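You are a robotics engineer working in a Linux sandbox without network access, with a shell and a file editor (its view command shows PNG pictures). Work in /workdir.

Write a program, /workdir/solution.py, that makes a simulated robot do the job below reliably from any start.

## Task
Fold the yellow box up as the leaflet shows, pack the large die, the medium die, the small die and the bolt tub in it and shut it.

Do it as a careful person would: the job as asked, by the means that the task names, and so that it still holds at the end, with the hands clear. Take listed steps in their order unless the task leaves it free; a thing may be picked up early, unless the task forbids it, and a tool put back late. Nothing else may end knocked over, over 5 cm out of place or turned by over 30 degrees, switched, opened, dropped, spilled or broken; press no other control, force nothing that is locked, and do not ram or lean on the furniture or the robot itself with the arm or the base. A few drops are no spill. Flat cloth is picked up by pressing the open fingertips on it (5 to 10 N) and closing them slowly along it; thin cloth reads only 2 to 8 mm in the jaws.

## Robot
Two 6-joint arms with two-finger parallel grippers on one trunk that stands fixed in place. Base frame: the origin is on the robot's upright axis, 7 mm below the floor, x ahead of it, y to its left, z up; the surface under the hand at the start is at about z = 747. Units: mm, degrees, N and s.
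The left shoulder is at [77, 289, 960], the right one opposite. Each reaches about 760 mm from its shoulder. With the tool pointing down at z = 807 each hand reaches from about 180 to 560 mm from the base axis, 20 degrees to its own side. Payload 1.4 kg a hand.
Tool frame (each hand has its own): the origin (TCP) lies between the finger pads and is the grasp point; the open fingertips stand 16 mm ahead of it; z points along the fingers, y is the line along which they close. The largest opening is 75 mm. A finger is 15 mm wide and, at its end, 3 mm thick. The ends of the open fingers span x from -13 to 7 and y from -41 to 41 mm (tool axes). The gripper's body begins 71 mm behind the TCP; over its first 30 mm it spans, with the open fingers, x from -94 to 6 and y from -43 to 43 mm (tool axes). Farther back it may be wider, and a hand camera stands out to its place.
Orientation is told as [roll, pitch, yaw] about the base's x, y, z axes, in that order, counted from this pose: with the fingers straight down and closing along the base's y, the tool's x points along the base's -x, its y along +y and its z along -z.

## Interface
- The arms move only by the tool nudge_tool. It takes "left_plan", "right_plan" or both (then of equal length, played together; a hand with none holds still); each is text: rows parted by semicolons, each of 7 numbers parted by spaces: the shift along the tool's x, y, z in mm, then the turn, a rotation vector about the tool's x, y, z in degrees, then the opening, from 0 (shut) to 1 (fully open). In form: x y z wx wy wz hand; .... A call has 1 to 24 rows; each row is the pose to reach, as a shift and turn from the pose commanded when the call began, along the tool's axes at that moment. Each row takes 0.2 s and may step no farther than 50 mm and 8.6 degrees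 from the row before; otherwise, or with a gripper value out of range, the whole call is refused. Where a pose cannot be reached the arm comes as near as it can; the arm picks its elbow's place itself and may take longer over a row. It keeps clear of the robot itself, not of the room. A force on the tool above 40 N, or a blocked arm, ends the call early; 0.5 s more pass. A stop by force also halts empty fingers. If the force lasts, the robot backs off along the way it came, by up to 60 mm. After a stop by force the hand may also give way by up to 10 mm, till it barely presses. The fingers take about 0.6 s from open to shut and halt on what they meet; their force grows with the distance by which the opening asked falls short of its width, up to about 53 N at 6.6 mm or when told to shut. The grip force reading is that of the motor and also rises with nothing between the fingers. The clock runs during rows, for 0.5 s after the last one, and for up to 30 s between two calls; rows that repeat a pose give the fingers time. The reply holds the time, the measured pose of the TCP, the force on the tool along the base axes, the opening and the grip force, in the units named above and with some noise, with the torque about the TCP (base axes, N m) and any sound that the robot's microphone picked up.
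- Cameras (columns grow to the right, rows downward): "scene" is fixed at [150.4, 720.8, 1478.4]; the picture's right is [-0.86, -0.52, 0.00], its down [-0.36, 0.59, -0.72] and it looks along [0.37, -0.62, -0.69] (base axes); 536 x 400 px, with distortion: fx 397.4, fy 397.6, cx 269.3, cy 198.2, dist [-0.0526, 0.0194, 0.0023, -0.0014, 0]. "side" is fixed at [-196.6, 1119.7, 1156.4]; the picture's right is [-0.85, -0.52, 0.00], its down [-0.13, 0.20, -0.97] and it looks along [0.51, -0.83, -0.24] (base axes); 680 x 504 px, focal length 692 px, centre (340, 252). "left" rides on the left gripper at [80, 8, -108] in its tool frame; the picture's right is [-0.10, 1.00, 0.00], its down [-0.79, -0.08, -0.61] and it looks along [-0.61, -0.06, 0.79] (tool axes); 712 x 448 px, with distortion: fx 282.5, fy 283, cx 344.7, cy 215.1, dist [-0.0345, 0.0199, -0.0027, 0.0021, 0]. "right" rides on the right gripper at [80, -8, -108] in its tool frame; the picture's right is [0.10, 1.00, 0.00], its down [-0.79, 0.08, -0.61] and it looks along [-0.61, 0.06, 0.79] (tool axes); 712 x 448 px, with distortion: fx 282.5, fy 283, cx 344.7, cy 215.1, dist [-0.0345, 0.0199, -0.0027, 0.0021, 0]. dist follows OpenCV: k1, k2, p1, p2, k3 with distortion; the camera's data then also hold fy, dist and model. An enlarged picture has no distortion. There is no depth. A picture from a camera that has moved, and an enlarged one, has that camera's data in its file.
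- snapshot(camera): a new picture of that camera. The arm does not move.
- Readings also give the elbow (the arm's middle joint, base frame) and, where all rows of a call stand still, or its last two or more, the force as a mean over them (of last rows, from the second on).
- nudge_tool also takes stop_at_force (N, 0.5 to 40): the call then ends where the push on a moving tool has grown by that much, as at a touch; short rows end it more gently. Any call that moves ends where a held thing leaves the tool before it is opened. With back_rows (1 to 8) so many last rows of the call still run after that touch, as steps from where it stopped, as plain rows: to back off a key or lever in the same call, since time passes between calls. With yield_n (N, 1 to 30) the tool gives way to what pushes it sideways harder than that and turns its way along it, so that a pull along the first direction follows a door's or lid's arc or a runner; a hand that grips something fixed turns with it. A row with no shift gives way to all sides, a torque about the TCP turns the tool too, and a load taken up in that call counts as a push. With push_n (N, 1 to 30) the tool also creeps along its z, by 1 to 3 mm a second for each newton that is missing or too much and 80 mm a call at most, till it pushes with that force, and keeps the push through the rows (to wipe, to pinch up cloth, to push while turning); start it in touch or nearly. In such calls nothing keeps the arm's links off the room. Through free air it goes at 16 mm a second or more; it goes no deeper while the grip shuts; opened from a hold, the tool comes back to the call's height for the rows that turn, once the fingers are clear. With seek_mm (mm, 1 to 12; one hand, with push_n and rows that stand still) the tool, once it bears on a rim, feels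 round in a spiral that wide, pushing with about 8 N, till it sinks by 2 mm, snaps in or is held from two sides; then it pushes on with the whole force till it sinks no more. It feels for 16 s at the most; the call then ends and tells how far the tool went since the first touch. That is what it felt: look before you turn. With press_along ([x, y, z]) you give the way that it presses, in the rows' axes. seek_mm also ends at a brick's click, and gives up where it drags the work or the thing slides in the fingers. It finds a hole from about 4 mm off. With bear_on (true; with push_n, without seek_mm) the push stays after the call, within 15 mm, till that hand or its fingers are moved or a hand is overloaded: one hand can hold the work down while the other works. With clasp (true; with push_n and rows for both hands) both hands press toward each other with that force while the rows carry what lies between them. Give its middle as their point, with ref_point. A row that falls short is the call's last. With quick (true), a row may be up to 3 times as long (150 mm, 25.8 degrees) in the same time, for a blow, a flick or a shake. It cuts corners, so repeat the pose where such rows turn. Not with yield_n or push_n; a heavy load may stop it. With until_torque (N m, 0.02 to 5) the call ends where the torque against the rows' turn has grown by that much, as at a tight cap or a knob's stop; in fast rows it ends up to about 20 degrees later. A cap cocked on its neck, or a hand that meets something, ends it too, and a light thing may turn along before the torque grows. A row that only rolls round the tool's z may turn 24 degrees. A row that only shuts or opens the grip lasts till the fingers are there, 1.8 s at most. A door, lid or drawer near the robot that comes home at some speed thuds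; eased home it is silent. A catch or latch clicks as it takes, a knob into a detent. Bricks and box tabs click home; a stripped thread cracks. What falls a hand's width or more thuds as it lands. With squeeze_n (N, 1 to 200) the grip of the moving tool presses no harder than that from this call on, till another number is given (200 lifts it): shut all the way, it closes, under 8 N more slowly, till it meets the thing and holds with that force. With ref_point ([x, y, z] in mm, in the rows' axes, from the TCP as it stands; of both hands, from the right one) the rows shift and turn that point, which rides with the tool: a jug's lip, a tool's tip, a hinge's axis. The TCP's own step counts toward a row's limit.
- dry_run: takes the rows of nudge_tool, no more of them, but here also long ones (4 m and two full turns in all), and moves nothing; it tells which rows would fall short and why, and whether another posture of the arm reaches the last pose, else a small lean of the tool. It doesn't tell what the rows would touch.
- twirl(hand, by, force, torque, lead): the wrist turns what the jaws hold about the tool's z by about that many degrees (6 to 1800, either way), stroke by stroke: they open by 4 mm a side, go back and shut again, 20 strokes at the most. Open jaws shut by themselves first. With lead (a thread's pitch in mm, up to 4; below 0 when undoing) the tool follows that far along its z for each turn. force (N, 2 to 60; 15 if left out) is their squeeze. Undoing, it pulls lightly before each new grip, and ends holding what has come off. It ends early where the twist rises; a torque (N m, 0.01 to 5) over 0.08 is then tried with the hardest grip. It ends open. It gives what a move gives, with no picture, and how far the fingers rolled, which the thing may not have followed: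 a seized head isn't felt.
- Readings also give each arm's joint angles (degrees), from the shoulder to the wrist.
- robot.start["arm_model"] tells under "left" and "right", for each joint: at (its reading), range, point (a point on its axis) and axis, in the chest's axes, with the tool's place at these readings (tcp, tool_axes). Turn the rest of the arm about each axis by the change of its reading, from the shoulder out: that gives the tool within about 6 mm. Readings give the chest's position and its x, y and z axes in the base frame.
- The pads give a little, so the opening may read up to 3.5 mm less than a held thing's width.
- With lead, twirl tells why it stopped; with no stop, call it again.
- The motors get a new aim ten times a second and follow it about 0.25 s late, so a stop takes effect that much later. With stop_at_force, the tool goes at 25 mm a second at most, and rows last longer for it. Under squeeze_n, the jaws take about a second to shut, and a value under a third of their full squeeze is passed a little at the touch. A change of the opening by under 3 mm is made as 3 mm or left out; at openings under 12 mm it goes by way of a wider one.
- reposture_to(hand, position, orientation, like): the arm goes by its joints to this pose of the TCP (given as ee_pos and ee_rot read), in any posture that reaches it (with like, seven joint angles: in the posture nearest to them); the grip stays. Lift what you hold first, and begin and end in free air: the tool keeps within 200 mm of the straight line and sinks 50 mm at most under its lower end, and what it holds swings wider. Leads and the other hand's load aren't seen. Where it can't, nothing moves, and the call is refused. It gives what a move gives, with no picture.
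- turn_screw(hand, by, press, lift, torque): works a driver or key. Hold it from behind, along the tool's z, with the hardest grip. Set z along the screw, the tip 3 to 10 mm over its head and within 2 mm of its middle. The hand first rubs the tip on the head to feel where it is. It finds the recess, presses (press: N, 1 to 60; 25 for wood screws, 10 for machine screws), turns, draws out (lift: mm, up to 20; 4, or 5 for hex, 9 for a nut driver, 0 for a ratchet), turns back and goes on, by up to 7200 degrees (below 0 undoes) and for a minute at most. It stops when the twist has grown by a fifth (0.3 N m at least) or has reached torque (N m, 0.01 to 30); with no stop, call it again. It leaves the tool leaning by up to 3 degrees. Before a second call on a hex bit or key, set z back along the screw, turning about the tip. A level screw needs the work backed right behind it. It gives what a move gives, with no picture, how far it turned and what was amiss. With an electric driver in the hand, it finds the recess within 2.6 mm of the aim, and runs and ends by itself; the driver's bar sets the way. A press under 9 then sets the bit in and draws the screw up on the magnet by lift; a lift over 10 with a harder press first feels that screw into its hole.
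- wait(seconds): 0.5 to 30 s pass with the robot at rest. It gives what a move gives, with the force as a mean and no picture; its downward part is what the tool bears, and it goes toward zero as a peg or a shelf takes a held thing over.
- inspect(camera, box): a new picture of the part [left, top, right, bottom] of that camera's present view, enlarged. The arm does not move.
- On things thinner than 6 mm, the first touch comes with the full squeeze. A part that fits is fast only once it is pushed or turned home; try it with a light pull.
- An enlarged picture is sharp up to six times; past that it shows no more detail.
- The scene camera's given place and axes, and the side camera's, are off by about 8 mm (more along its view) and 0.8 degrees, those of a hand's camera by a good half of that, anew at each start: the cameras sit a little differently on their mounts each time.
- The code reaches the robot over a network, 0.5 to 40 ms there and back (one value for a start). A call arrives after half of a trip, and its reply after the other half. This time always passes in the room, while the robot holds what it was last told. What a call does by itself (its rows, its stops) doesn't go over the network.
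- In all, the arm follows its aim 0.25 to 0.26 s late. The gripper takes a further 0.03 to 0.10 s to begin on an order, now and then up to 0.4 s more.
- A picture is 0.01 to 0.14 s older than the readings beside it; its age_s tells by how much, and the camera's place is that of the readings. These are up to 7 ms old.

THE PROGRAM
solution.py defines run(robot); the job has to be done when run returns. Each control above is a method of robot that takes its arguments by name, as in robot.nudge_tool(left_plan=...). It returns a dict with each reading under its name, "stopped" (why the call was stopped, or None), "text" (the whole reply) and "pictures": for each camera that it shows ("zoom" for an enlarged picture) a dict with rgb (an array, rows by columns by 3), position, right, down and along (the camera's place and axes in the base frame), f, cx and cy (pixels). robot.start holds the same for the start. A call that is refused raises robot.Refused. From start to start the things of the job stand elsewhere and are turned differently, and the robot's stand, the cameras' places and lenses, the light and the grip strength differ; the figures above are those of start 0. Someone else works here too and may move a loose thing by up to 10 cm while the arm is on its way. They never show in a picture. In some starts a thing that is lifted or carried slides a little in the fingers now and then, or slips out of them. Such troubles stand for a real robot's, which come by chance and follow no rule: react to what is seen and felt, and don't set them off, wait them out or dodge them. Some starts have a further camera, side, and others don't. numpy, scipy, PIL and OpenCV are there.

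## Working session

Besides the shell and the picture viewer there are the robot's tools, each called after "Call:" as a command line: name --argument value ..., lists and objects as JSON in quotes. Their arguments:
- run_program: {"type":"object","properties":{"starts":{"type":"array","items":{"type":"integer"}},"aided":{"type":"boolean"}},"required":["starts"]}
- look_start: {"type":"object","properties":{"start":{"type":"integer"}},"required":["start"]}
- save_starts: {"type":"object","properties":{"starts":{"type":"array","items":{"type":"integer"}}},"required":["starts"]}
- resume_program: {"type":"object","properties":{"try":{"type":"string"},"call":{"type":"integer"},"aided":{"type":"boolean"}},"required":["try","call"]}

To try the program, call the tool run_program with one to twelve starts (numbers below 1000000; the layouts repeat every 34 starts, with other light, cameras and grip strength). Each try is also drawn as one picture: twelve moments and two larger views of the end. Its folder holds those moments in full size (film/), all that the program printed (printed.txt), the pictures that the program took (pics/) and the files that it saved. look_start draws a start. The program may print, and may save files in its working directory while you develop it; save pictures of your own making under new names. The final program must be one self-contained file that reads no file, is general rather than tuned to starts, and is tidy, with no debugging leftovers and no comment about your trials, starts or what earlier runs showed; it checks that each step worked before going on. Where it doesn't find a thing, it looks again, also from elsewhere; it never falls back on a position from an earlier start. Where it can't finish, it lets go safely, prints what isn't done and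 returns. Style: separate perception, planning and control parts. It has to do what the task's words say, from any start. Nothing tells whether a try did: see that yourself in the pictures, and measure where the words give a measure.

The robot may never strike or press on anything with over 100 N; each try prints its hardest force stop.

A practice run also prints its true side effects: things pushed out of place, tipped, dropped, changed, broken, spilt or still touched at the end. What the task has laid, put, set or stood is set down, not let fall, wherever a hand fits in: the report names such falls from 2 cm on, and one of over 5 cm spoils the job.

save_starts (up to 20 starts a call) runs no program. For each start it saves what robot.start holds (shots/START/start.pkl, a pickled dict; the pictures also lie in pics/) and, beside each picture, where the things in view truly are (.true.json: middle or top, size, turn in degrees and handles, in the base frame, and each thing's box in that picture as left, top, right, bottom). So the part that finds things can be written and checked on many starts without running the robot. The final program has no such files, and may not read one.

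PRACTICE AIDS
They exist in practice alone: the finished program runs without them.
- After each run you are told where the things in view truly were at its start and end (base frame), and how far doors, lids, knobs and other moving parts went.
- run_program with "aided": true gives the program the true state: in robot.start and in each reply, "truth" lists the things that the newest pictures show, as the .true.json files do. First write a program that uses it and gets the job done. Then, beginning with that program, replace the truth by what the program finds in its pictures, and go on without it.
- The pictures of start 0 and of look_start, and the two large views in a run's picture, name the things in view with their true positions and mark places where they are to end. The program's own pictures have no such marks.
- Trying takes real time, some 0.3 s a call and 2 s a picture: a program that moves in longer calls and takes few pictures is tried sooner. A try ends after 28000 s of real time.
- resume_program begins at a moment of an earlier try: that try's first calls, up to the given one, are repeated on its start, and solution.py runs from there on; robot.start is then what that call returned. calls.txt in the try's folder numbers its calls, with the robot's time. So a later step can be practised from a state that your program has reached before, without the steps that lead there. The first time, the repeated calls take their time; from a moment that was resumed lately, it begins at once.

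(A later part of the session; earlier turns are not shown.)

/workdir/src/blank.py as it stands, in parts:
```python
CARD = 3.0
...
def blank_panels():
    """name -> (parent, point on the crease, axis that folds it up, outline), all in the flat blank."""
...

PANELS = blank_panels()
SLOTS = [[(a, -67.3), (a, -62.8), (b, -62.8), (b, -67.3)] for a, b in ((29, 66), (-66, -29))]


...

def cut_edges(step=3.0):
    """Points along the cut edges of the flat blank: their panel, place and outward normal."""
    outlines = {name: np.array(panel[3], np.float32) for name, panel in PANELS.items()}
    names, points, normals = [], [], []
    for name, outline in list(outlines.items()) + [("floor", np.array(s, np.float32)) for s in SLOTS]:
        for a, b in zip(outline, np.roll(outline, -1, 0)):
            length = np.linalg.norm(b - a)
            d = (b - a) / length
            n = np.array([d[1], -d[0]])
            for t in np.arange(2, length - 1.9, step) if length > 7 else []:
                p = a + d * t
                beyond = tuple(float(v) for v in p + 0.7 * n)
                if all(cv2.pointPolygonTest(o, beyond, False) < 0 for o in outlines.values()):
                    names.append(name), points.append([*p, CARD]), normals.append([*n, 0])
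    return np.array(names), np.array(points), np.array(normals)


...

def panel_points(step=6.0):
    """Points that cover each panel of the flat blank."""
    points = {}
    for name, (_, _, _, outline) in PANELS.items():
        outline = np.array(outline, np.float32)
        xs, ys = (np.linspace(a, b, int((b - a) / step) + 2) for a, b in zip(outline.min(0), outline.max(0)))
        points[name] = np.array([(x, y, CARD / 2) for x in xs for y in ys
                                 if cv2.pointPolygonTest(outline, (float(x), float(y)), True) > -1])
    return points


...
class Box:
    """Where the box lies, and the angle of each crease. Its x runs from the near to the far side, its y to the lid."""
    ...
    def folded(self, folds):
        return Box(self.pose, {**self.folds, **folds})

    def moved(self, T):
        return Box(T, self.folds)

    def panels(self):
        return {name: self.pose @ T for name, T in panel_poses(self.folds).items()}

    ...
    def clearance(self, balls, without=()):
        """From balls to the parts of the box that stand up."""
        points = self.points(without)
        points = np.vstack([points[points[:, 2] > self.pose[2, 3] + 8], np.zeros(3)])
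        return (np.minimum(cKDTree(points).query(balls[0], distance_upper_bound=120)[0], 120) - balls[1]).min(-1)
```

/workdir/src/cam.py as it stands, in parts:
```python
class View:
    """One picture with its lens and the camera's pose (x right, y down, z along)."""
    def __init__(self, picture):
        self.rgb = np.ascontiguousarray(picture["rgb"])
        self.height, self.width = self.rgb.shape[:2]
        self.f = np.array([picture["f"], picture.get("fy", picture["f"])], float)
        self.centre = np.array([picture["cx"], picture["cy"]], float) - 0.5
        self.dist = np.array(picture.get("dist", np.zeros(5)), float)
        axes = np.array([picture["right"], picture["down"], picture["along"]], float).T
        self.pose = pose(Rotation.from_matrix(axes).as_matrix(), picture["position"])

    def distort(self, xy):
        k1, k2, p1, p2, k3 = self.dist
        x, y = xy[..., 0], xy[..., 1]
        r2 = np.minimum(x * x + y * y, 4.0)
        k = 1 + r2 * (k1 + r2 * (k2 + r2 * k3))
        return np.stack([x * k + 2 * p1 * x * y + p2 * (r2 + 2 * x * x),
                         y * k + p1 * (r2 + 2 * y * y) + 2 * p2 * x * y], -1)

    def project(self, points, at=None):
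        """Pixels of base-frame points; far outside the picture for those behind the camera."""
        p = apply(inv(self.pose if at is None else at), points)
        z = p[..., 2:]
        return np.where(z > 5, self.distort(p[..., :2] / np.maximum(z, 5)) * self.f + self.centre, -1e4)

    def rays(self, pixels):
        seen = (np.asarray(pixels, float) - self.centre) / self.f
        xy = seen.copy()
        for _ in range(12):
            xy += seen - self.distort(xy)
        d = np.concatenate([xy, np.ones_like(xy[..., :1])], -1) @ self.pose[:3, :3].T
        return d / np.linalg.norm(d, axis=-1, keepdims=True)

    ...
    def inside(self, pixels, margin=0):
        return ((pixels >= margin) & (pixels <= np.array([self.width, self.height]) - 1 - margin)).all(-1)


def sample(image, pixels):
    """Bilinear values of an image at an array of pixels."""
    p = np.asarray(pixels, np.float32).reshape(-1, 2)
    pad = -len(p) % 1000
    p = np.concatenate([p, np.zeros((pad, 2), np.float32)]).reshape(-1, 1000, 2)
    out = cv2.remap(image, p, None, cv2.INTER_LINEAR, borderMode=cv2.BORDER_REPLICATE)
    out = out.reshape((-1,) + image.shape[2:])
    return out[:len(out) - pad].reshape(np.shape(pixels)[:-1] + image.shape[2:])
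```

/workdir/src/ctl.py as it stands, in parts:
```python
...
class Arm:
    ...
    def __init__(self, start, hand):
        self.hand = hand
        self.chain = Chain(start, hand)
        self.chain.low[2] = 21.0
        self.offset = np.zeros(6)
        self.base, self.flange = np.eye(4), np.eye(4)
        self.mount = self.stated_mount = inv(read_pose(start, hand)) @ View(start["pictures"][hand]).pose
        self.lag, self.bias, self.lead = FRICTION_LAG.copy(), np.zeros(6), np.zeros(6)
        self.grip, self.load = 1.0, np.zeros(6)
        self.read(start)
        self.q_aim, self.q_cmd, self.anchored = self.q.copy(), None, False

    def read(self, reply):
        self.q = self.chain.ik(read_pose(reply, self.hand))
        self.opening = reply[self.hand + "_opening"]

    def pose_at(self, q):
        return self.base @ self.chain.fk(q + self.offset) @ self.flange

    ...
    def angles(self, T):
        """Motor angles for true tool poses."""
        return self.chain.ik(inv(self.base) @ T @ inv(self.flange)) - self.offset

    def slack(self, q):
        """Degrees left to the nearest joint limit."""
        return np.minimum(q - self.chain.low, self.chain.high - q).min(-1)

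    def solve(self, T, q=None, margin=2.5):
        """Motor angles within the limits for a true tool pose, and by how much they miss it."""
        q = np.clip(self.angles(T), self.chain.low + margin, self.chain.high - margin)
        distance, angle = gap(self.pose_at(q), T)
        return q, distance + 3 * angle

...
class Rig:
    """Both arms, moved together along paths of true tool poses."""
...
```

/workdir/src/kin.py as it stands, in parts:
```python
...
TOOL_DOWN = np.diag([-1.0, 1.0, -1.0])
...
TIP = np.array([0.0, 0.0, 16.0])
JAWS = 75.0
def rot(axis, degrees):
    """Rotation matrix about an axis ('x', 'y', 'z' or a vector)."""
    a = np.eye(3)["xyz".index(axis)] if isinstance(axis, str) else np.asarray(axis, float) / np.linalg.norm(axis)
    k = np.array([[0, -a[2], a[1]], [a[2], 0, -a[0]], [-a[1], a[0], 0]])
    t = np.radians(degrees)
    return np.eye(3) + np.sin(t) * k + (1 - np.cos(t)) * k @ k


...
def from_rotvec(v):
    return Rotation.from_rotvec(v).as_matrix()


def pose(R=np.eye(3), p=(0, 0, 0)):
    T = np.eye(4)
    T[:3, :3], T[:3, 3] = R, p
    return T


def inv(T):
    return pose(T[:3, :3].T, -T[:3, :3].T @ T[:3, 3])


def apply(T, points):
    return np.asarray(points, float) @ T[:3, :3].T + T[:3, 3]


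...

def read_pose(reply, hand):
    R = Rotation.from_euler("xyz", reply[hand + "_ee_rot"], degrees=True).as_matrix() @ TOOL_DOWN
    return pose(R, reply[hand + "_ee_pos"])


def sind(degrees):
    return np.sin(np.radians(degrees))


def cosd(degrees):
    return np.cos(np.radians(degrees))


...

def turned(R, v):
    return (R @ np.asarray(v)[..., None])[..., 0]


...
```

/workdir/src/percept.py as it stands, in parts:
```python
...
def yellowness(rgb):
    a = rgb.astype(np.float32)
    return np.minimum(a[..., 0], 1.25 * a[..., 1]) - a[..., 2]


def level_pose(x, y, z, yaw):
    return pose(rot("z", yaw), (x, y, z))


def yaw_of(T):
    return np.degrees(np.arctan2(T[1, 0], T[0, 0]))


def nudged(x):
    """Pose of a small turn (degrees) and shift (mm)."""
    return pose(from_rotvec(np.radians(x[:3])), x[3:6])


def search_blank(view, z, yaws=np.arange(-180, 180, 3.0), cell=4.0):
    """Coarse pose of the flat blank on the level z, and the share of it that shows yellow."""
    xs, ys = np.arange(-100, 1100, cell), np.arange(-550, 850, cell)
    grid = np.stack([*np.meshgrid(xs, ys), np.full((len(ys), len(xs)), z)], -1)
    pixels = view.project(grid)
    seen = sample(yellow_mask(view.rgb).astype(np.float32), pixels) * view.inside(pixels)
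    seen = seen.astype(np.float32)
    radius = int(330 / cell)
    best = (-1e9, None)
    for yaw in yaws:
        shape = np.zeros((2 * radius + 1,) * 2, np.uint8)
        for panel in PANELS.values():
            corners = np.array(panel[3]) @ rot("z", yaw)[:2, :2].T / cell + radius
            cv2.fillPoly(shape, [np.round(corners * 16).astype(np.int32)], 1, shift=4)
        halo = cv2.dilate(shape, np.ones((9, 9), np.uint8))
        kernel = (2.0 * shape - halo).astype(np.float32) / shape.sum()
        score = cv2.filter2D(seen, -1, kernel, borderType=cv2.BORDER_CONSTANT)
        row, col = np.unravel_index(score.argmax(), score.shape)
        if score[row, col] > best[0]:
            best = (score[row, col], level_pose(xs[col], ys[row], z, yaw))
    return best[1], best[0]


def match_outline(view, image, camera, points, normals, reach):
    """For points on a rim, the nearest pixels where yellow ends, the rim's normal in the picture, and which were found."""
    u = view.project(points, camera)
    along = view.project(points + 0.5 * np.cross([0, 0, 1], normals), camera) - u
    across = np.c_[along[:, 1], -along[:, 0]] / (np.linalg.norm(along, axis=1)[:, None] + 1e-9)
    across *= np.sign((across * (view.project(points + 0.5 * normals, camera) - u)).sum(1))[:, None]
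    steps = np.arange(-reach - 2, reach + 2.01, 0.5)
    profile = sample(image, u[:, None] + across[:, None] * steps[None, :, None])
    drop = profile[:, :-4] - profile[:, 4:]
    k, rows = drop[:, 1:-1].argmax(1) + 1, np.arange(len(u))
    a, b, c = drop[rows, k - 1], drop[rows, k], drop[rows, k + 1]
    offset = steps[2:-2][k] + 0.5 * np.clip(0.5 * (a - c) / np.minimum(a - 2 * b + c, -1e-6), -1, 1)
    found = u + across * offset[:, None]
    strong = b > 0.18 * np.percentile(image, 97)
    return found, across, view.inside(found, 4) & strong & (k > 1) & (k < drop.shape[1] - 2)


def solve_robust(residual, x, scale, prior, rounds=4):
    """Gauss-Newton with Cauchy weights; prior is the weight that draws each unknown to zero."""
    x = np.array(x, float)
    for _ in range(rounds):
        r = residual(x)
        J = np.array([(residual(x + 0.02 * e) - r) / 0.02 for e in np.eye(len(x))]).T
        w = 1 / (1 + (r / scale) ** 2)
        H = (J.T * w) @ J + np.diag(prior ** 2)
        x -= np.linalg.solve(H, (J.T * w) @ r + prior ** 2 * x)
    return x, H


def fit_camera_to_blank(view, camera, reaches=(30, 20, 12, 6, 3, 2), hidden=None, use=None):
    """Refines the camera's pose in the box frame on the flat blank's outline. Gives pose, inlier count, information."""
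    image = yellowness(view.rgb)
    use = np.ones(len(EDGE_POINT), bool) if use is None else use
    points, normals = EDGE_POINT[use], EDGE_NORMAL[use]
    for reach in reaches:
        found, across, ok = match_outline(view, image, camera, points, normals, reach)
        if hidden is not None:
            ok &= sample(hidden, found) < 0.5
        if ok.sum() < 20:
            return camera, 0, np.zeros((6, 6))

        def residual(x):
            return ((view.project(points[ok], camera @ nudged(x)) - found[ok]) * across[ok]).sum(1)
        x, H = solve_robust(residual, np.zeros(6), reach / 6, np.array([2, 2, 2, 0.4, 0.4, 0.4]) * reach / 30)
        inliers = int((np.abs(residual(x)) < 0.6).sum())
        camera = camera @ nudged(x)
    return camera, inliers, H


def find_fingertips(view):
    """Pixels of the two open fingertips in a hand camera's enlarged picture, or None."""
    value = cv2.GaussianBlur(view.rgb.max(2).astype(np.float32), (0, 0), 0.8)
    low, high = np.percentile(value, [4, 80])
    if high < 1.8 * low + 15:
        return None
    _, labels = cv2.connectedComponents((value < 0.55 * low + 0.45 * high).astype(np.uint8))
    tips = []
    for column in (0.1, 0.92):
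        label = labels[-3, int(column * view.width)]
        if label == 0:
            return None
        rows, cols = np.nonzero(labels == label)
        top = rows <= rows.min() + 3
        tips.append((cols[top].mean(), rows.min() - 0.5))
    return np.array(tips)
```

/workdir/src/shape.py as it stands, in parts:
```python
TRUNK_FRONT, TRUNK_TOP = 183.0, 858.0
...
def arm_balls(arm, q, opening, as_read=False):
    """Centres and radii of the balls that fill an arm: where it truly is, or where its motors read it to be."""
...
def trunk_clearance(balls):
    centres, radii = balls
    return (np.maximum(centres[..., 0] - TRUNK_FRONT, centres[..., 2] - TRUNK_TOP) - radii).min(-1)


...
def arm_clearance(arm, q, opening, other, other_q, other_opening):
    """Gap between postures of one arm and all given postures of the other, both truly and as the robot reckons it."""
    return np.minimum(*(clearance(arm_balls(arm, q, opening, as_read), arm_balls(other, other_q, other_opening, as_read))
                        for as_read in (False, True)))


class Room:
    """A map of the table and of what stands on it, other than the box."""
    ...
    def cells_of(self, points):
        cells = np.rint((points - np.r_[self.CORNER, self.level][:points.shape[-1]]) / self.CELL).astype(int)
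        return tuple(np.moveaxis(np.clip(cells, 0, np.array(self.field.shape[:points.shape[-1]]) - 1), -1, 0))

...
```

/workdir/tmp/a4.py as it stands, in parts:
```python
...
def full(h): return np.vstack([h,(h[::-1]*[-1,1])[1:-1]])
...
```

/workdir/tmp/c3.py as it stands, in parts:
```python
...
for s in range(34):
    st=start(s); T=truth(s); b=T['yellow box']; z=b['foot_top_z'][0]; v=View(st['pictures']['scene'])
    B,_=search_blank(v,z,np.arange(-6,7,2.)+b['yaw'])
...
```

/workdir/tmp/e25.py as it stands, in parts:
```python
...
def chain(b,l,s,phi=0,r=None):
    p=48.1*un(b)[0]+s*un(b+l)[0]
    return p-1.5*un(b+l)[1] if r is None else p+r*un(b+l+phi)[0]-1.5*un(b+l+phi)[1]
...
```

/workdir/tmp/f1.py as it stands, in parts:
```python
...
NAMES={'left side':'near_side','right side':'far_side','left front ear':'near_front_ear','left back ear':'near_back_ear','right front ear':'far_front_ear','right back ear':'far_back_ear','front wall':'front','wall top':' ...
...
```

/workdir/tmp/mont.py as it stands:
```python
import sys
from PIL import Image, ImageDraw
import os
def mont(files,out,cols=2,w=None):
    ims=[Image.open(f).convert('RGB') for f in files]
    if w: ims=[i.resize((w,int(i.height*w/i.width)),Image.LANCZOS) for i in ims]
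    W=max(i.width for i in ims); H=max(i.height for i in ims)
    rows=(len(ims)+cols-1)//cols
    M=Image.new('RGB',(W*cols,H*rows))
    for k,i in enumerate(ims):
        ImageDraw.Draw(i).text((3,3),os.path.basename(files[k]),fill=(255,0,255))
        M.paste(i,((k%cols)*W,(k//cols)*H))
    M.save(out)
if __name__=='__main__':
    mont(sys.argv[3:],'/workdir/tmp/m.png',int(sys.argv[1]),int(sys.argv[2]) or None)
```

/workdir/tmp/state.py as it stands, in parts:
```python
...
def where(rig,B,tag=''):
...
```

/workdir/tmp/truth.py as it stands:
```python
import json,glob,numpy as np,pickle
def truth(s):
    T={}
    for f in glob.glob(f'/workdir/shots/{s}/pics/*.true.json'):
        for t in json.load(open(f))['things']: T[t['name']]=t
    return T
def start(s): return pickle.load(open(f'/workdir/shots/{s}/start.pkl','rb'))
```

View /workdir/tmp/m.png

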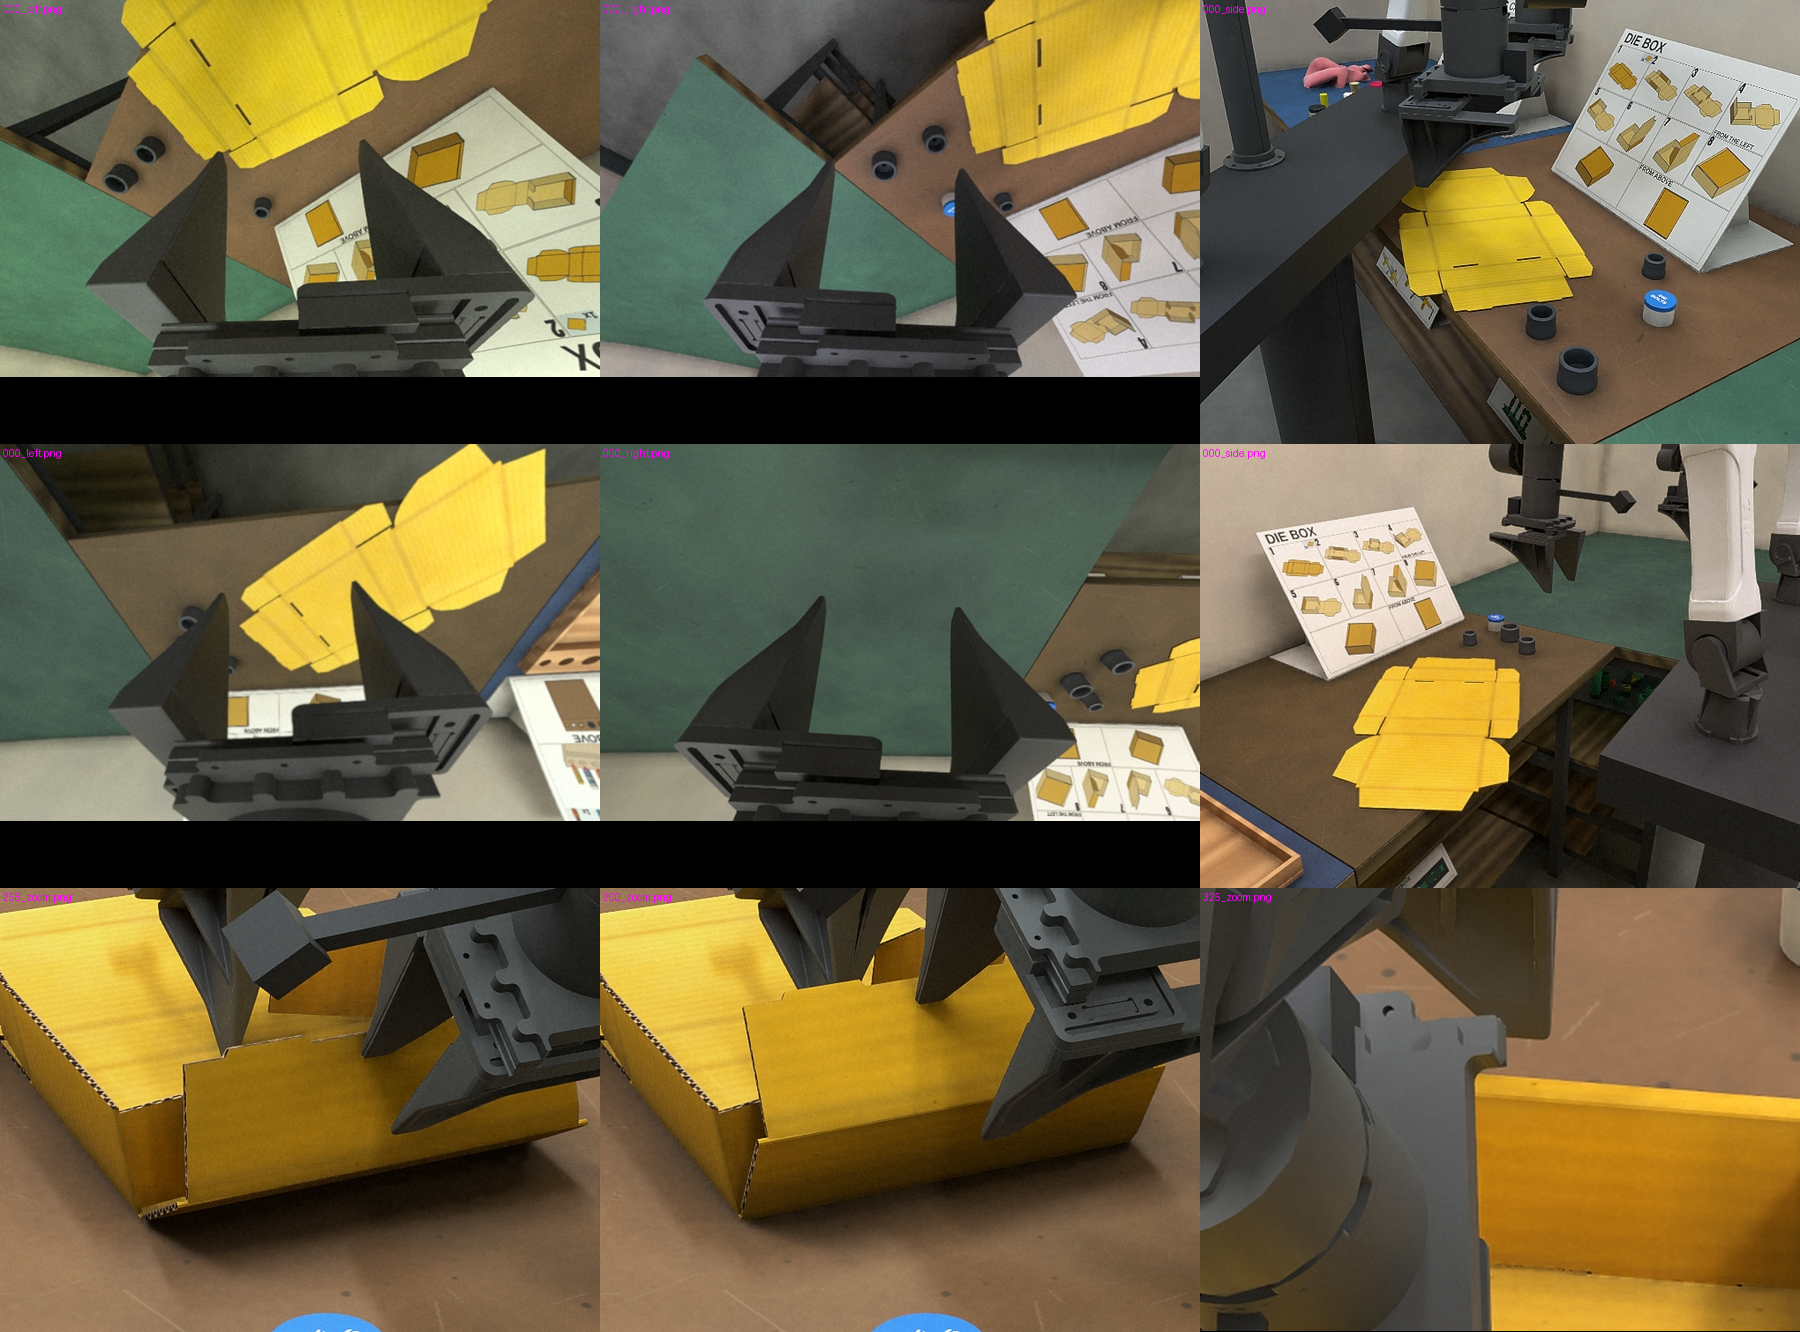

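```bash
cd /workdir && python3 - <<'E'
s=open('src/blank.py').read()
a=s.index('def cut_edges'); b=s.index('def panel_points')
s=s[:a]+'''def panel_map():
    """Which panel covers each half millimetre of the flat blank, counted from 1."""
    labels = np.zeros((1000, 600), np.uint8)
    for number, panel in enumerate(PANELS.values(), 1):
        cv2.fillPoly(labels, [np.rint((np.array(panel[3]) + [150, 190]) * 32).astype(np.int32)], number, shift=4)
    return labels


PANEL_MAP = panel_map()


def panel_at(points):
    """Index of the panel at points of the flat blank; -1 beside it."""
    cells = np.clip(np.rint((points + [150, 190]) * 2), 0, [599, 999]).astype(int)
    return PANEL_MAP[cells[..., 1], cells[..., 0]].astype(int) - 1


def rims(step=3.5):
    """Points along the panels' rims: their panel, the panel beyond them, their place and their outward normal."""
    outlines = list(enumerate(np.array(panel[3]) for panel in PANELS.values())) + [(0, np.array(slot)) for slot in SLOTS]
    found = []
    for k, (index, outline) in enumerate(outlines):
        for a, b in zip(outline, np.roll(outline, -1, 0)):
            length = np.linalg.norm(b - a)
            normal = np.array([b[1] - a[1], a[0] - b[0]]) / length
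            for p in a + np.outer(np.arange(2, length - 1.9, step) / length, b - a) if length > 7 else []:
                found.append((index, panel_at(p + normal) if k < len(PANELS) else -1, [*p, CARD / 2], [*normal, 0]))
    return [np.array(column) for column in zip(*found)]


RIM_PANEL, RIM_BEYOND, RIM_POINT, RIM_NORMAL = rims()


def lineage(name):
    return [name] + lineage(PANELS[name][0]) if name else []


def carried_by(*creases):
    """The panels that move when these creases fold."""
    return [name for name in PANELS if set(creases) & set(lineage(name))]


'''+s[b:]
s=s.replace('PANELS = blank_panels()\n','PANELS = blank_panels()\nNAMES = list(PANELS)\n')
open('src/blank.py','w').write(s)

s=open('src/kin.py').read()
s=s.replace('''def read_pose(''','''def level_pose(x, y, z, yaw):
    return pose(rot("z", yaw), (x, y, z))


def yaw_of(T):
    return np.degrees(np.arctan2(T[..., 1, 0], T[..., 0, 0]))


def above(T, height):
    return pose(p=(0, 0, height)) @ T


def nudged(x):
    """Pose of a small turn (degrees) and shift (mm)."""
    return pose(from_rotvec(np.radians(x[:3])), x[3:6])


def tip_of(T):
    return T[..., :3, 3] + T[..., :3, :3] @ TIP


def poses_of(R, places, at=TIP):
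    """Stacks of poses from orientations and the places of a point of theirs, the fingertips unless another is named."""
    p = np.asarray(places) - R @ np.asarray(at)
    T = np.tile(np.eye(4), p.shape[:-1] + (1, 1))
    T[..., :3, :3], T[..., :3, 3] = R, p
    return T


def read_pose(''')
open('src/kin.py','w').write(s)

s=open('src/cam.py').read()
s=s.replace('''picture["position"])

''','''picture["position"])
        self.hidden = np.zeros((self.height, self.width), np.uint8)
        self.spread = np.repeat([0.03, 0.3], 3)

    def hide(self, centres, radii):
        """Marks the pixels that these balls cover."""
        depths = apply(inv(self.pose), centres)[:, 2]
        for pixel, radius, depth in zip(self.project(centres), radii, depths):
            if depth > radius + 25:
                cv2.circle(self.hidden, tuple(np.rint(pixel).astype(int).tolist()), int(radius / depth * self.f[0]), 1, -1)

    def sees(self, points, margin=3):
        """Whether points lie in the picture, with neither an arm nor the trunk before them."""
        pixels, eye = self.project(points), self.pose[:3, 3]
        share = (points[..., 0] - TRUNK_FRONT) / np.maximum(points[..., 0] - eye[0], 1e-3)
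        over_trunk = (eye[0] > TRUNK_FRONT) | (points[..., 2] + share * (eye[2] - points[..., 2]) > TRUNK_TOP)
        return self.inside(pixels, margin) & (sample(self.hidden, pixels) == 0) & over_trunk

''',1)
s=s.replace('''    def project(self, points, at=None):''','''    def project(self, points):''').replace('inv(self.pose if at is None else at)','inv(self.pose)')
s=s.replace('pad = -len(p) % 1000','pad = 1000 - len(p) % 1000')
open('src/cam.py','w').write(s)

s=open('src/percept.py').read()
def cut(s,a,b): return s[:s.index(a)]+s[s.index(b):]
s=cut(s,'def level_pose','def search_blank'); s=cut(s,'def match_outline','def solve_robust'); s=cut(s,'def fit_camera_to_blank','def find_fingertips')
s=s.replace('''    return np.minimum(a[..., 0], 1.25 * a[..., 1]) - a[..., 2]''','''    return np.maximum(np.minimum(a[..., 0], 1.25 * a[..., 1]) - 1.35 * a[..., 2], -15)''')
open('src/percept.py','w').write(s)
E
cat > src/track.py <<'E'
CARRIES = np.array([[crease in lineage(name) for crease in NAMES] for name in NAMES])
EDGE_CONTRAST = 20.0


def card_met(frames, eye, targets):
    """For rays from the eye through targets, how far (mm) past the target each panel is met; infinite where it isn't."""
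    R, p = frames[:, :3, :3], frames[:, None, :3, 3]
    start, way = (eye - p) @ R, (targets - eye) @ R
    share = (CARD / 2 - start[..., 2]) / np.where(np.abs(way[..., 2]) < 1e-6, 1e-6, way[..., 2])
    met = panel_at(start[..., :2] + share[..., None] * way[..., :2]) == np.arange(len(frames))[:, None]
    return np.where(met & (share > 0), (share - 1) * np.linalg.norm(targets - eye, axis=1), np.inf).T


class Edges:
    """The rims of the named panels that a view ought to show, and how far off (mm) it shows an edge for each."""

    def __init__(self, view, box, names, reach):
        frames, eye = np.array(list(box.panels().values())), view.pose[:3, 3]
        folds = np.abs([box.folds[name] for name in NAMES])
        chosen = np.isin(RIM_PANEL, [NAMES.index(name) for name in names])
        chosen &= (RIM_BEYOND < 0) | (folds[np.maximum(RIM_PANEL, RIM_BEYOND)] > 25)
        panel, cut = RIM_PANEL[chosen], RIM_BEYOND[chosen] < 0
        R = frames[panel, :3, :3]
        points, outward, face = turned(R, RIM_POINT[chosen]) + frames[panel, :3, 3], turned(R, RIM_NORMAL[chosen]), R[..., 2]
        sight = unit(eye - points)
        facing = (sight * face).sum(1)
        points = points + face * np.sign(facing)[:, None] * CARD / 2
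        across = unit(np.cross(sight, np.cross(outward, face))) * np.sign(facing)[:, None]
        own = np.eye(len(NAMES), dtype=bool)[panel]
        covered = ((card_met(frames, eye, points) < 0) & ~own).any(1)
        backed = (np.isfinite(card_met(frames, eye, points + 2.5 * across)) & ~own).any(1)
        shown = view.sees(points) & view.sees(points + 3 * across) & ~covered & (np.abs(facing) > 0.08) & (cut | ~backed)
        self.panel, self.points, self.across, self.backed = panel[shown], points[shown], across[shown], backed[shown]
        self.measure(view, reach)

    def measure(self, view, reach):
        pixels = view.project(self.points)
        per_mm = view.project(self.points + self.across) - pixels
        self.grain = np.maximum(1 / (np.linalg.norm(per_mm, axis=1) + 1e-6), 0.6)
        steps = np.linspace(-reach, reach, 2 * int(np.clip(2.5 * reach, 4, 30)) + 1)
        inner, outer = (sample(view.smooth, pixels[:, None] + per_mm[:, None] * (steps + s * self.grain[:, None])[..., None])
                        for s in (-1.3, 1.3))
        drop = yellowness(inner) - yellowness(outer)
        shading = 0.8 * np.abs(inner[..., 1] - outer[..., 1]) * (np.minimum(yellowness(inner), yellowness(outer)) > 35)
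        contrast = np.where(self.backed[:, None], np.maximum(drop, shading), drop)
        k, rows = (contrast * (1 - 0.3 * (steps / reach) ** 2))[:, 1:-1].argmax(1) + 1, np.arange(len(pixels))
        a, b, c = (contrast[rows, k + i] for i in (-1, 0, 1))
        self.offset = steps[k] + (steps[1] - steps[0]) * np.clip(0.5 * (a - c) / np.minimum(a - 2 * b + c, -1e-6), -1, 1)
        self.found = b > EDGE_CONTRAST
        self.strength = np.clip(b / EDGE_CONTRAST - 0.5, 0, 1)

    def score(self):
        """Rims that are shown count for this shape of the box, missing ones against it."""
        return (self.strength - np.where(self.backed, 0.3, 0.5)).sum()


def edge_rows(edges, box, view):
    """How the edges move with the box's shift and turn and its folds, and with the camera's turn and shift."""
    frames = box.panels()
    axes = np.array([frames[name][:3, :3] @ [*PANELS[name][2], 0] for name in NAMES])
    pivots = np.array([apply(frames[name], [*PANELS[name][1], CARD / 2]) for name in NAMES])
    axes[0] = [0, 0, 1]
    turns = (np.cross(axes, edges.points[:, None] - pivots) * edges.across[:, None]).sum(-1) * CARRIES[edges.panel]
    camera = np.c_[np.radians(np.cross(edges.points - view.pose[:3, 3], edges.across)), edges.across]
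    return np.c_[edges.across[:, :2], np.radians(turns)], -camera


def fit_box(box, views, reaches, place_spread, fold_spread, names=NAMES):
    """Fits the box, and the views' poses within their spread, to the edges. Gives it and the doubt about each fold."""
    spread = np.concatenate([np.array([1, 1, 0.3]) * place_spread, [fold_spread.get(name, 0.01) for name in NAMES[1:]]]
                            + [view.spread for view in views])
    total, count = np.zeros(len(spread)), len(NAMES) + 2
    for reach in reaches:
        rows, offsets, grains = [], [], []
        for k, view in enumerate(views):
            edges = Edges(view, box, names, reach)
            row = np.zeros((len(edges.points), len(spread)))
            row[:, :count], row[:, count + 6 * k:count + 6 * k + 6] = edge_rows(edges, box, view)
            used = edges.found & ((reach < 5) | ~edges.backed)
            rows.append(row[used]), offsets.append(edges.offset[used]), grains.append(edges.grain[used])
        J, offset, grain = np.vstack(rows), np.concatenate(offsets), np.concatenate(grains)
        step = np.zeros(len(spread))
        for scale in (0.6, 0.3, 0.2, 0.2):
            weight = 1 / (1 + ((offset - J @ step) / (scale * reach + 0.2 * grain)) ** 2) / (2.5 * grain + 0.2 * reach) ** 2
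            H = (J.T * weight) @ J + np.diag(spread ** -2.0)
            step = np.linalg.solve(H, (J.T * weight) @ offset - total / spread ** 2)
        total += step
        box = Box(level_pose(*(box.pose[:3, 3] + [*step[:2], 0]), yaw_of(box.pose) + step[2]),
                  {name: box.folds[name] + change for name, change in zip(NAMES[1:], step[3:])})
        for view, change in zip(views, step[count:].reshape(-1, 6)):
            view.pose = pose(nudged(change)[:3, :3] @ view.pose[:3, :3], view.pose[:3, 3] + change[3:])
    return box, dict(zip(NAMES, np.sqrt(np.diag(np.linalg.inv(H)))[2:]))


def agreement(box, views, names=NAMES):
    """The share of the box's outline that the views show where it ought to be, and the number of such points."""
    edges = [Edges(view, box, names, 3.0) for view in views]
    good = np.concatenate([(e.found & (np.abs(e.offset) < 0.7 + 0.6 * e.grain))[~e.backed] for e in edges])
    return good.sum() / max(len(good), 1), good.sum()


def search_place(box, views, span=130.0, turn=45.0):
    """The place near its last one at which most of the box falls on yellow."""
    body = apply(inv(box.pose), box.points())[::17]
    shifts = np.array(list(product(np.linspace(-span, span, 27), np.linspace(-span, span, 27), [0]))) + box.pose[:3, 3]
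    masks = [cv2.GaussianBlur((yellowness(view.smooth) > 45).astype(np.float32), (0, 0), 2) for view in views]
    best = (-np.inf, box)
    for yaw in yaw_of(box.pose) + np.linspace(-turn, turn, 19):
        points = body @ rot("z", yaw).T + shifts[:, None]
        score = sum(np.where(view.sees(points), sample(mask, view.project(points)), 0.75).sum(1) for view, mask in zip(views, masks))
        if score.max() > best[0]:
            best = (score.max(), box.moved(level_pose(*shifts[score.argmax()], yaw)))
    return best[1]


def search_fold(box, views, name, low, high, apart=()):
    """The box with one crease at the angle that the views bear out best."""
    names = [panel for panel in carried_by(name) if panel not in apart]
    boxes = [box.folded({name: angle}) for angle in np.arange(low, high + 1, 2.5)]
    return max(boxes, key=lambda b: sum(Edges(view, b, names, 1.6).score() for view in views)
               - 0.05 * abs(b.folds[name] - box.folds[name]))
E
cat > src/plan.py <<'E'
def all_attitudes():
    """Tool orientations, upright or tilted up to 40 degrees any way, and their tilts."""
    tilts = [(0, 0)] + list(product((10, 20, 30, 40), range(0, 360, 30)))
    R = [rot([-sind(way), cosd(way), 0], tilt) @ rot("z", heading) @ TOOL_DOWN
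         for tilt, way in tilts for heading in range(0, 360, 15)]
    return np.array(R), np.repeat([tilt for tilt, _ in tilts], 24)


ATTITUDES, TILTS = all_attitudes()
JOINT_STEPS = np.array([4.0, 4.5, 4.5, 6.5, 6.5, 7.5])


def shortfall(value, least, scale):
    """A cost that is nil down to the least value wanted and grows steeply below it."""
    return (np.maximum(least - value, 0) / scale) ** 4


def strain(arm, q):
    """Cost of postures near a joint's limit or with the arm stretched out."""
    return shortfall(arm.slack(q), 13, 5) + (np.maximum(60 - q[..., 2], 0) / 15) ** 2


def crowding(room, arm, q, opening):
    """Cost of postures near the trunk or the things on the table."""
    balls = arm_balls(arm, q, opening)
    trunk = np.minimum(trunk_clearance(balls), trunk_clearance(arm_balls(arm, q, opening, as_read=True)))
    return shortfall(trunk, 24, 10) + shortfall(room.clearance(balls), 16, 7)


def raised(arm, T, level):
    """Motor angles with the fingertips raised to a level, and drawn in if the reach asks for it."""
    T = above(T, max(0, level - tip_of(T)[2]))
    inward = unit((arm.chain.points[0] - T[:3, 3]) * [1, 1, 0])
    q = arm.angles(np.array([pose(p=inward * pull) @ T for pull in range(0, 160, 10)]))
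    return np.clip(q[(arm.slack(q) > 4).argmax()], arm.chain.low + 2, arm.chain.high - 2)


def route(room, box, arm, other, goal, opening, carried=0.0):
    """Motor angles, row by row, that take a hand through free air to a pose, and by how much (mm) they lack room."""
    end = arm.solve(goal)[0]
    best = (np.inf, None)
    for height, drawn_in in ((0, 0), (75, 0), (110, 0), (160, 0), (110, 90), (160, 170), (240, 0), (240, 120)):
        stops = [arm.q_aim, raised(arm, arm.aim, room.level + height), raised(arm, goal, room.level + height), end]
        if drawn_in:
            middle = arm.pose_at((stops[1] + stops[2]) / 2)
            stops.insert(2, raised(arm, pose(p=(0, arm.side * drawn_in, 0)) @ middle, room.level + height))
        rows = np.vstack([np.linspace(a, b, int(np.ceil(np.max(np.abs(b - a) / JOINT_STEPS) - 0.02)) + 1)[1:]
                          for a, b in zip(stops, stops[1:])] + [end])
        q = np.vstack([arm.q_aim, rows])
        centres, radii = balls = arm_balls(arm, q, opening)
        gaps = np.array([box.clearance(balls) - carried, room.clearance(balls) - carried, trunk_clearance(balls),
                         (centres[..., 2] - radii).min(1) - room.level,
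                         arm_clearance(arm, q, opening, other, other.q_aim, other.opening)])
        wanted = np.minimum([18, 22, 25, 25, 55], gaps[:, [0, -1]].min(1) - 3)
        lack = (wanted - gaps.min(1)).max()
        if lack < best[0]:
            best = (lack, rows)
        if lack <= 0:
            break
    return best[1], best[0]


def in_hand_view(arm, poses, points):
    """For tool poses, how large each point looks to the hand camera: nil where the fingers or the frame hide it."""
    cameras = poses @ arm.mount
    local = (points - cameras[..., None, :3, 3]) @ cameras[..., :3, :3]
    depth = np.maximum(local[..., 2], 1)
    across, down = np.abs(local[..., 0]) / depth, local[..., 1] / depth
    return ((across < 1.15) & (down > -0.7) & (down < np.clip(across - 0.5, 0, 0.6))) * 200 / np.linalg.norm(local, axis=-1)


def lookouts(room, box, arm, other, points, heights=(80, 130), count=150):
    """Free postures from which the hand camera has the best view of some points, the best first."""
    tips = np.array(list(product(range(240, 600, 40), arm.side * np.arange(-280, 480, 40), room.level + np.array(heights))))
    tips = tips[np.argsort(np.linalg.norm(tips - points.mean(0), axis=1))[:90 * len(heights)]]
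    poses = poses_of(ATTITUDES[TILTS <= 30][::5, None], tips).reshape(-1, 4, 4)
    q = arm.angles(poses)
    easy = strain(arm, q) < 0.3
    q = q[easy][np.argsort(-in_hand_view(arm, poses[easy], points).sum(1))[:4 * count]]
    free = (trunk_clearance(arm_balls(arm, q, JAWS)) > 40) & (room.clearance(arm_balls(arm, q, JAWS)) > 35)
    free &= box.clearance(arm_balls(arm, q, JAWS)) > 22
    return q[free & (arm_clearance(arm, q, JAWS, other, other.q_aim, other.opening) > 70)][:count]


def spread_out(postures, count, start):
    """A few postures that differ most from each other, in an order that is quick to go through."""
    picked = [postures[0]]
    while len(picked) < count:
        gaps = np.linalg.norm((postures[:, None] - picked) * [2, 1.5, 1, 1, 1.5, 0.6], axis=-1)
        picked.append(postures[gaps.min(1).argmax()])
    tour = [start]
    while picked:
        tour.append(picked.pop(int(np.argmin([np.abs((q - tour[-1]) / JOINT_STEPS).max() for q in picked]))))
    return tour[1:]


def resting_pose(room, box, arm, eyes):
    """A pose to the arm's own side in which it hides little of the work from the fixed cameras."""
    tips = np.array(list(product((230, 280, 330, 380), arm.side * np.arange(400, 660, 50), [room.level + 190])))
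    attitudes = np.array([rot("z", arm.side * heading) @ TOOL_DOWN for heading in (0, 40, 80)])
    poses = poses_of(attitudes[:, None], tips).reshape(-1, 4, 4)
    q = arm.angles(poses)
    centres, radii = arm_balls(arm, q, JAWS)
    cost = strain(arm, q) + crowding(room, arm, q, JAWS) + np.abs(poses[:, 1, 3]) / 1500
    work = apply(box.pose, list(product((-130, 0, 130), (-300, -150, -70, 70, 150, 280), [20])))
    for eye, weight in zip(eyes, (2, 0.7)):
        aside = np.linalg.norm(np.cross(centres[..., None, :] - eye, unit(work - eye)), axis=-1)
        cost = cost + weight * (aside < radii[:, None]).any(1).mean(1)
    return poses[cost.argmin()]
E
python3 - <<'E'
s=open('/workdir/src/kin.py').read()
s=s.replace('''def turned(R, v):''','''def unit(v):
    return v / (np.linalg.norm(v, axis=-1, keepdims=True) + 1e-12)


def turned(R, v):''')
open('/workdir/src/kin.py','w').write(s)
s=open('/workdir/src/cam.py').read()
s=s.replace('''        self.height, self.width =''','''        self.smooth = cv2.GaussianBlur(self.rgb.astype(np.float32), (0, 0), 0.7)
        self.height, self.width =''',1).replace('''        d = np.concatenate([xy, np.ones_like(xy[..., :1])], -1) @ self.pose[:3, :3].T
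        return d / np.linalg.norm(d, axis=-1, keepdims=True)''','''        return unit(np.concatenate([xy, np.ones_like(xy[..., :1])], -1) @ self.pose[:3, :3].T)''')
open('/workdir/src/cam.py','w').write(s)
E
cat > src/table.py <<'E'
LEAFLET_HEIGHT, CLUTTER_HEIGHT = 300.0, 45.0


def tint(colours):
    """Two hue measures and the brightness of colours, each in units of what a table top varies by."""
    logs = np.log(colours + 6)
    return np.stack([logs[..., 0] - logs[..., 1], logs[..., 1] - logs[..., 2], logs.mean(-1)], -1) / [0.035, 0.045, 0.25]


def table_tint(view, box):
    """The commonest tint round the box, or None if the view shows too little of that."""
    cells = np.dstack([Room.CELLS, np.full(Room.CELLS.shape[:2], box.pose[2, 3])])[::2, ::2].reshape(-1, 3)
    away = cKDTree(box.points()[::3, :2]).query(cells[:, :2], distance_upper_bound=130)[0]
    colours = sample(view.smooth, view.project(cells[(away > 15) & (away < 120) & view.sees(cells)]))
    tints = tint(colours[(yellowness(colours) < 45) & (colours[:, 0] > 1.12 * colours[:, 2]) & (colours[:, 2] < 165)])
    if len(tints) < 30:
        return None
    alike = np.linalg.norm(tints[:, None] - tints, axis=-1) < 2
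    return tints[alike[alike.sum(1).argmax()]].mean(0)


def disc(radius):
    size = 2 * int(radius / Room.CELL) + 1
    return cv2.getStructuringElement(cv2.MORPH_ELLIPSE, (size, size))


def morphed(mask, operation, radius):
    return cv2.morphologyEx(mask.astype(np.uint8), operation, disc(radius)) > 0


def hull_of(mask):
    hull = np.zeros(mask.shape, np.uint8)
    if mask.any():
        cv2.fillConvexPoly(hull, cv2.convexHull(np.argwhere(mask)[:, ::-1].astype(np.int32)), 1)
    return hull > 0


def map_room(views, box):
    """Maps the table round the flat blank. What shows pale is a leaflet, and past the table's sides clutter may stand."""
    level = box.pose[2, 3]
    cells = np.dstack([Room.CELLS, np.full(Room.CELLS.shape[:2], level)])
    blank = cKDTree(box.points()[:, :2]).query(Room.CELLS, distance_upper_bound=30)[0]
    bare, pale, other = (np.zeros(blank.shape, int) for _ in range(3))
    for view in views:
        usual = table_tint(view, box)
        if usual is None:
            continue
        colours, seen = sample(view.smooth, view.project(cells)), view.sees(cells)
        unlike = cv2.blur(tint(colours) - usual, (2, 2))
        like = morphed(seen & (np.linalg.norm(unlike, axis=-1) < 2.8), cv2.MORPH_OPEN, 7)
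        bare += like
        pale += morphed(seen & (unlike[..., 2] > 1.8) & (colours.min(-1) > 0.68 * colours.max(-1)), cv2.MORPH_OPEN, 7)
        other += seen & ~like
    labels = cv2.connectedComponents(((bare > 0) | (blank < 12)).astype(np.uint8), connectivity=4)[1]
    bare = (bare > 0) & (labels == labels[np.unravel_index(blank.argmin(), blank.shape)]) & (3 * bare >= other)
    table = hull_of(morphed(bare, cv2.MORPH_OPEN, 13) | (np.linalg.norm(Room.CELLS - box.pose[:2, 3], axis=-1) < 60))
    sheets = morphed(morphed(pale > 0, cv2.MORPH_CLOSE, 50) & ~bare & (blank > 8), cv2.MORPH_OPEN, 32)
    fixtures = np.minimum(3 * Room.CELL * distance_transform_edt(sheets), LEAFLET_HEIGHT)
    clutter = ~morphed(table, cv2.MORPH_DILATE, 30) & (blank > 25) & (apply(inv(box.pose), cells)[..., 1] > 250)
    return Room(level, table, np.maximum(fixtures, clutter * CLUTTER_HEIGHT))
E
echo "kin cam blank shape percept track table plan ctl calib" > src/ORDER
cat > tmp/lib.py <<'E'
import json,pickle,glob,os,sys,time
from PIL import Image
for _f in open('/workdir/src/ORDER').read().split():
    exec(compile(open(f'/workdir/src/{_f}.py').read(),f'/workdir/src/{_f}.py','exec'))
sys.path.insert(0,'/workdir/tmp')
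from truth import truth,start
from mont import mont
np.set_printoptions(precision=1,suppress=True,linewidth=200)
def loadpic(f):
    d=json.load(open(f[:-4]+'.json')); d['rgb']=np.array(Image.open(f).convert('RGB')); return d
def loadview(f): return View(loadpic(f))
def save(a,f='/workdir/tmp/m.png'): Image.fromarray(a).save(f)
def grid(ims,cols):
    h=max(i.shape[0] for i in ims); w=max(i.shape[1] for i in ims)
    ims=[np.pad(i,((0,h-i.shape[0]),(0,w-i.shape[1]),(0,0))) for i in ims]; ims+=[ims[0]*0]*(-len(ims)%cols)
    save(np.vstack([np.hstack(ims[i:i+cols]) for i in range(0,len(ims),cols)]))
class Fake:
    def __init__(s,st): s.start=st
def draw_room(room,v,tag='',boxes=()):
    g=np.dstack([Room.CELLS,np.full(Room.CELLS.shape[:2],room.level)]); p=v.project(g)
    o=(sample(v.rgb,p)*v.inside(p)[...,None]).astype(np.uint8)
    o[room.heights>0]=o[room.heights>0]//2+np.uint8([120,0,0])
    o[(room.inset>0)&(room.inset<7)]=(0,255,255)
    for b in boxes:
        c=room.cells_of(apply(b.pose,RIM_POINT[RIM_BEYOND<0])[:,:2]); o[c]=(0,255,0)
    o=np.ascontiguousarray(o[::-1,::-1][10:,10:-30]); cv2.putText(o,str(tag),(3,18),0,.6,(255,255,0),2); return o
def draw_fit(v,box,w=None):
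    o=v.rgb.copy(); o[v.hidden>0]=o[v.hidden>0]//2+np.uint8([0,0,50]); e=Edges(v,box,NAMES,3.)
    for p,f,off,b in zip(v.project(e.points),e.found,e.offset,e.backed): cv2.circle(o,tuple(np.rint(p).astype(int).tolist()),1,(0,255,0) if f and abs(off)<1.2 else (0,0,255) if b else (255,0,0),-1)
    return o if w is None else cv2.resize(o,(w,w*o.shape[0]//o.shape[1]),interpolation=cv2.INTER_AREA)
E
python3 - <<'E'
s=open('/workdir/src/ctl.py').read()
s=s.replace('''        self.hand = hand
''','''        self.hand, self.side = hand, 1 if hand == "left" else -1
''')
open('/workdir/src/ctl.py','w').write(s)
E
cat > tmp/c4.py <<'E'
from lib import *
ims=[]
for s in range(34):
    st=start(s); T=truth(s); b=T['yellow box']; rig=Rig(Fake(st)); t=time.time()
    vs={c:View(p) for c,p in st['pictures'].items()}
    for v in vs.values():
        for a in rig.arms: c,r=arm_balls(a,a.q,75); v.hide(c,r+8)
    B,sc=search_blank(vs['scene'],741,np.arange(-90,90,4.)); box=Box(B)
    box,_=fit_box(box,[vs['scene']],(12,8,5,4),20,{})
    room=map_room([vs['scene']],box); out=[]
    for h in('left','right'):
        v=vs[h]; b2=search_place(box,[v],60,12); v.pose=box.pose@inv(b2.pose)@v.pose; v.spread=np.repeat([4.,25],3)
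        fit_box(box,[v],(25,18,12,8,5,3,2,2),.01,{}); out.append('%.2f/%d'%agreement(box,[v]))
    print(s,'%.2f'%sc,'%.2f/%d'%agreement(box,[vs['scene']]),*out,'t%.0f'%(time.time()-t),end=' | ')
    ims.append(draw_room(room,vs['scene'],s))
grid(ims,7)
E
cd tmp && python3 c4.py
```

```text
0 0.97 0.89/426 0.99/345 0.61/132 t1 | 1 0.82 0.86/362 0.97/345 0.78/125 t1 | 2 0.97 0.75/371 0.97/338 0.90/358 t1 | 3 0.91 0.88/422 1.00/258 0.94/228 t1 | 4 0.97 0.79/392 0.98/363 0.92/304 t1 | 5 0.87 0.90/351 0.99/385 0.96/329 t1 | 6 0.83 0.53/228 1.00/272 0.99/301 t1 | 7 0.95 0.82/394 0.91/358 0.90/243 t1 | 8 0.90 0.74/358 0.96/332 0.94/257 t1 | 9 0.92 0.81/410 0.95/347 0.86/119 t1 | 10 0.95 0.87/415 0.99/384 0.97/269 t1 | 11 0.55 0.59/227 1.00/303 0.97/216 t1 | 12 0.97 0.93/447 0.94/309 0.97/264 t1 | 13 0.94 0.75/371 1.00/310 0.77/156 t1 | 14 0.97 0.84/402 0.90/352 0.83/212 t1 | 15 0.80 0.85/338 0.86/368 0.94/121 t1 | 16 0.95 0.87/432 0.98/350 0.87/254 t1 | 17 0.95 0.88/410 0.52/190 0.89/70 t1 | 18 0.53 0.68/235 0.94/264 0.93/250 t1 | 19 0.73 0.82/393 0.83/274 0.98/283 t1 | 20 0.91 0.83/393 0.94/372 0.99/241 t1 | 21 0.95 0.85/404 0.98/376 0.90/225 t1 | 22 0.94 0.73/352 0.97/386 0.93/255 t1 | 23 0.96 0.85/405 0.93/353 0.62/63 t1 | 24 0.91 0.46/188 1.00/261 0.95/291 t1 | 25 0.98 0.85/419 0.98/320 0.93/250 t1 | 26 0.97 0.74/354 0.97/422 0.95/250 t1 | 27 0.96 0.89/424 0.99/368 0.94/157 t1 | 28 0.96 0.61/294 0.96/361 0.85/222 t1 | 29 0.96 0.72/348 0.90/350 0.68/135 t1 | 30 0.94 0.81/389 0.98/343 0.96/322 t1 | 31 0.91 0.85/246 0.97/255 0.94/345 t1 | 32 0.95 0.83/396 0.98/258 0.88/128 t1 | 33 0.95 0.87/431 0.97/419 0.96/186 t1 | 
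```

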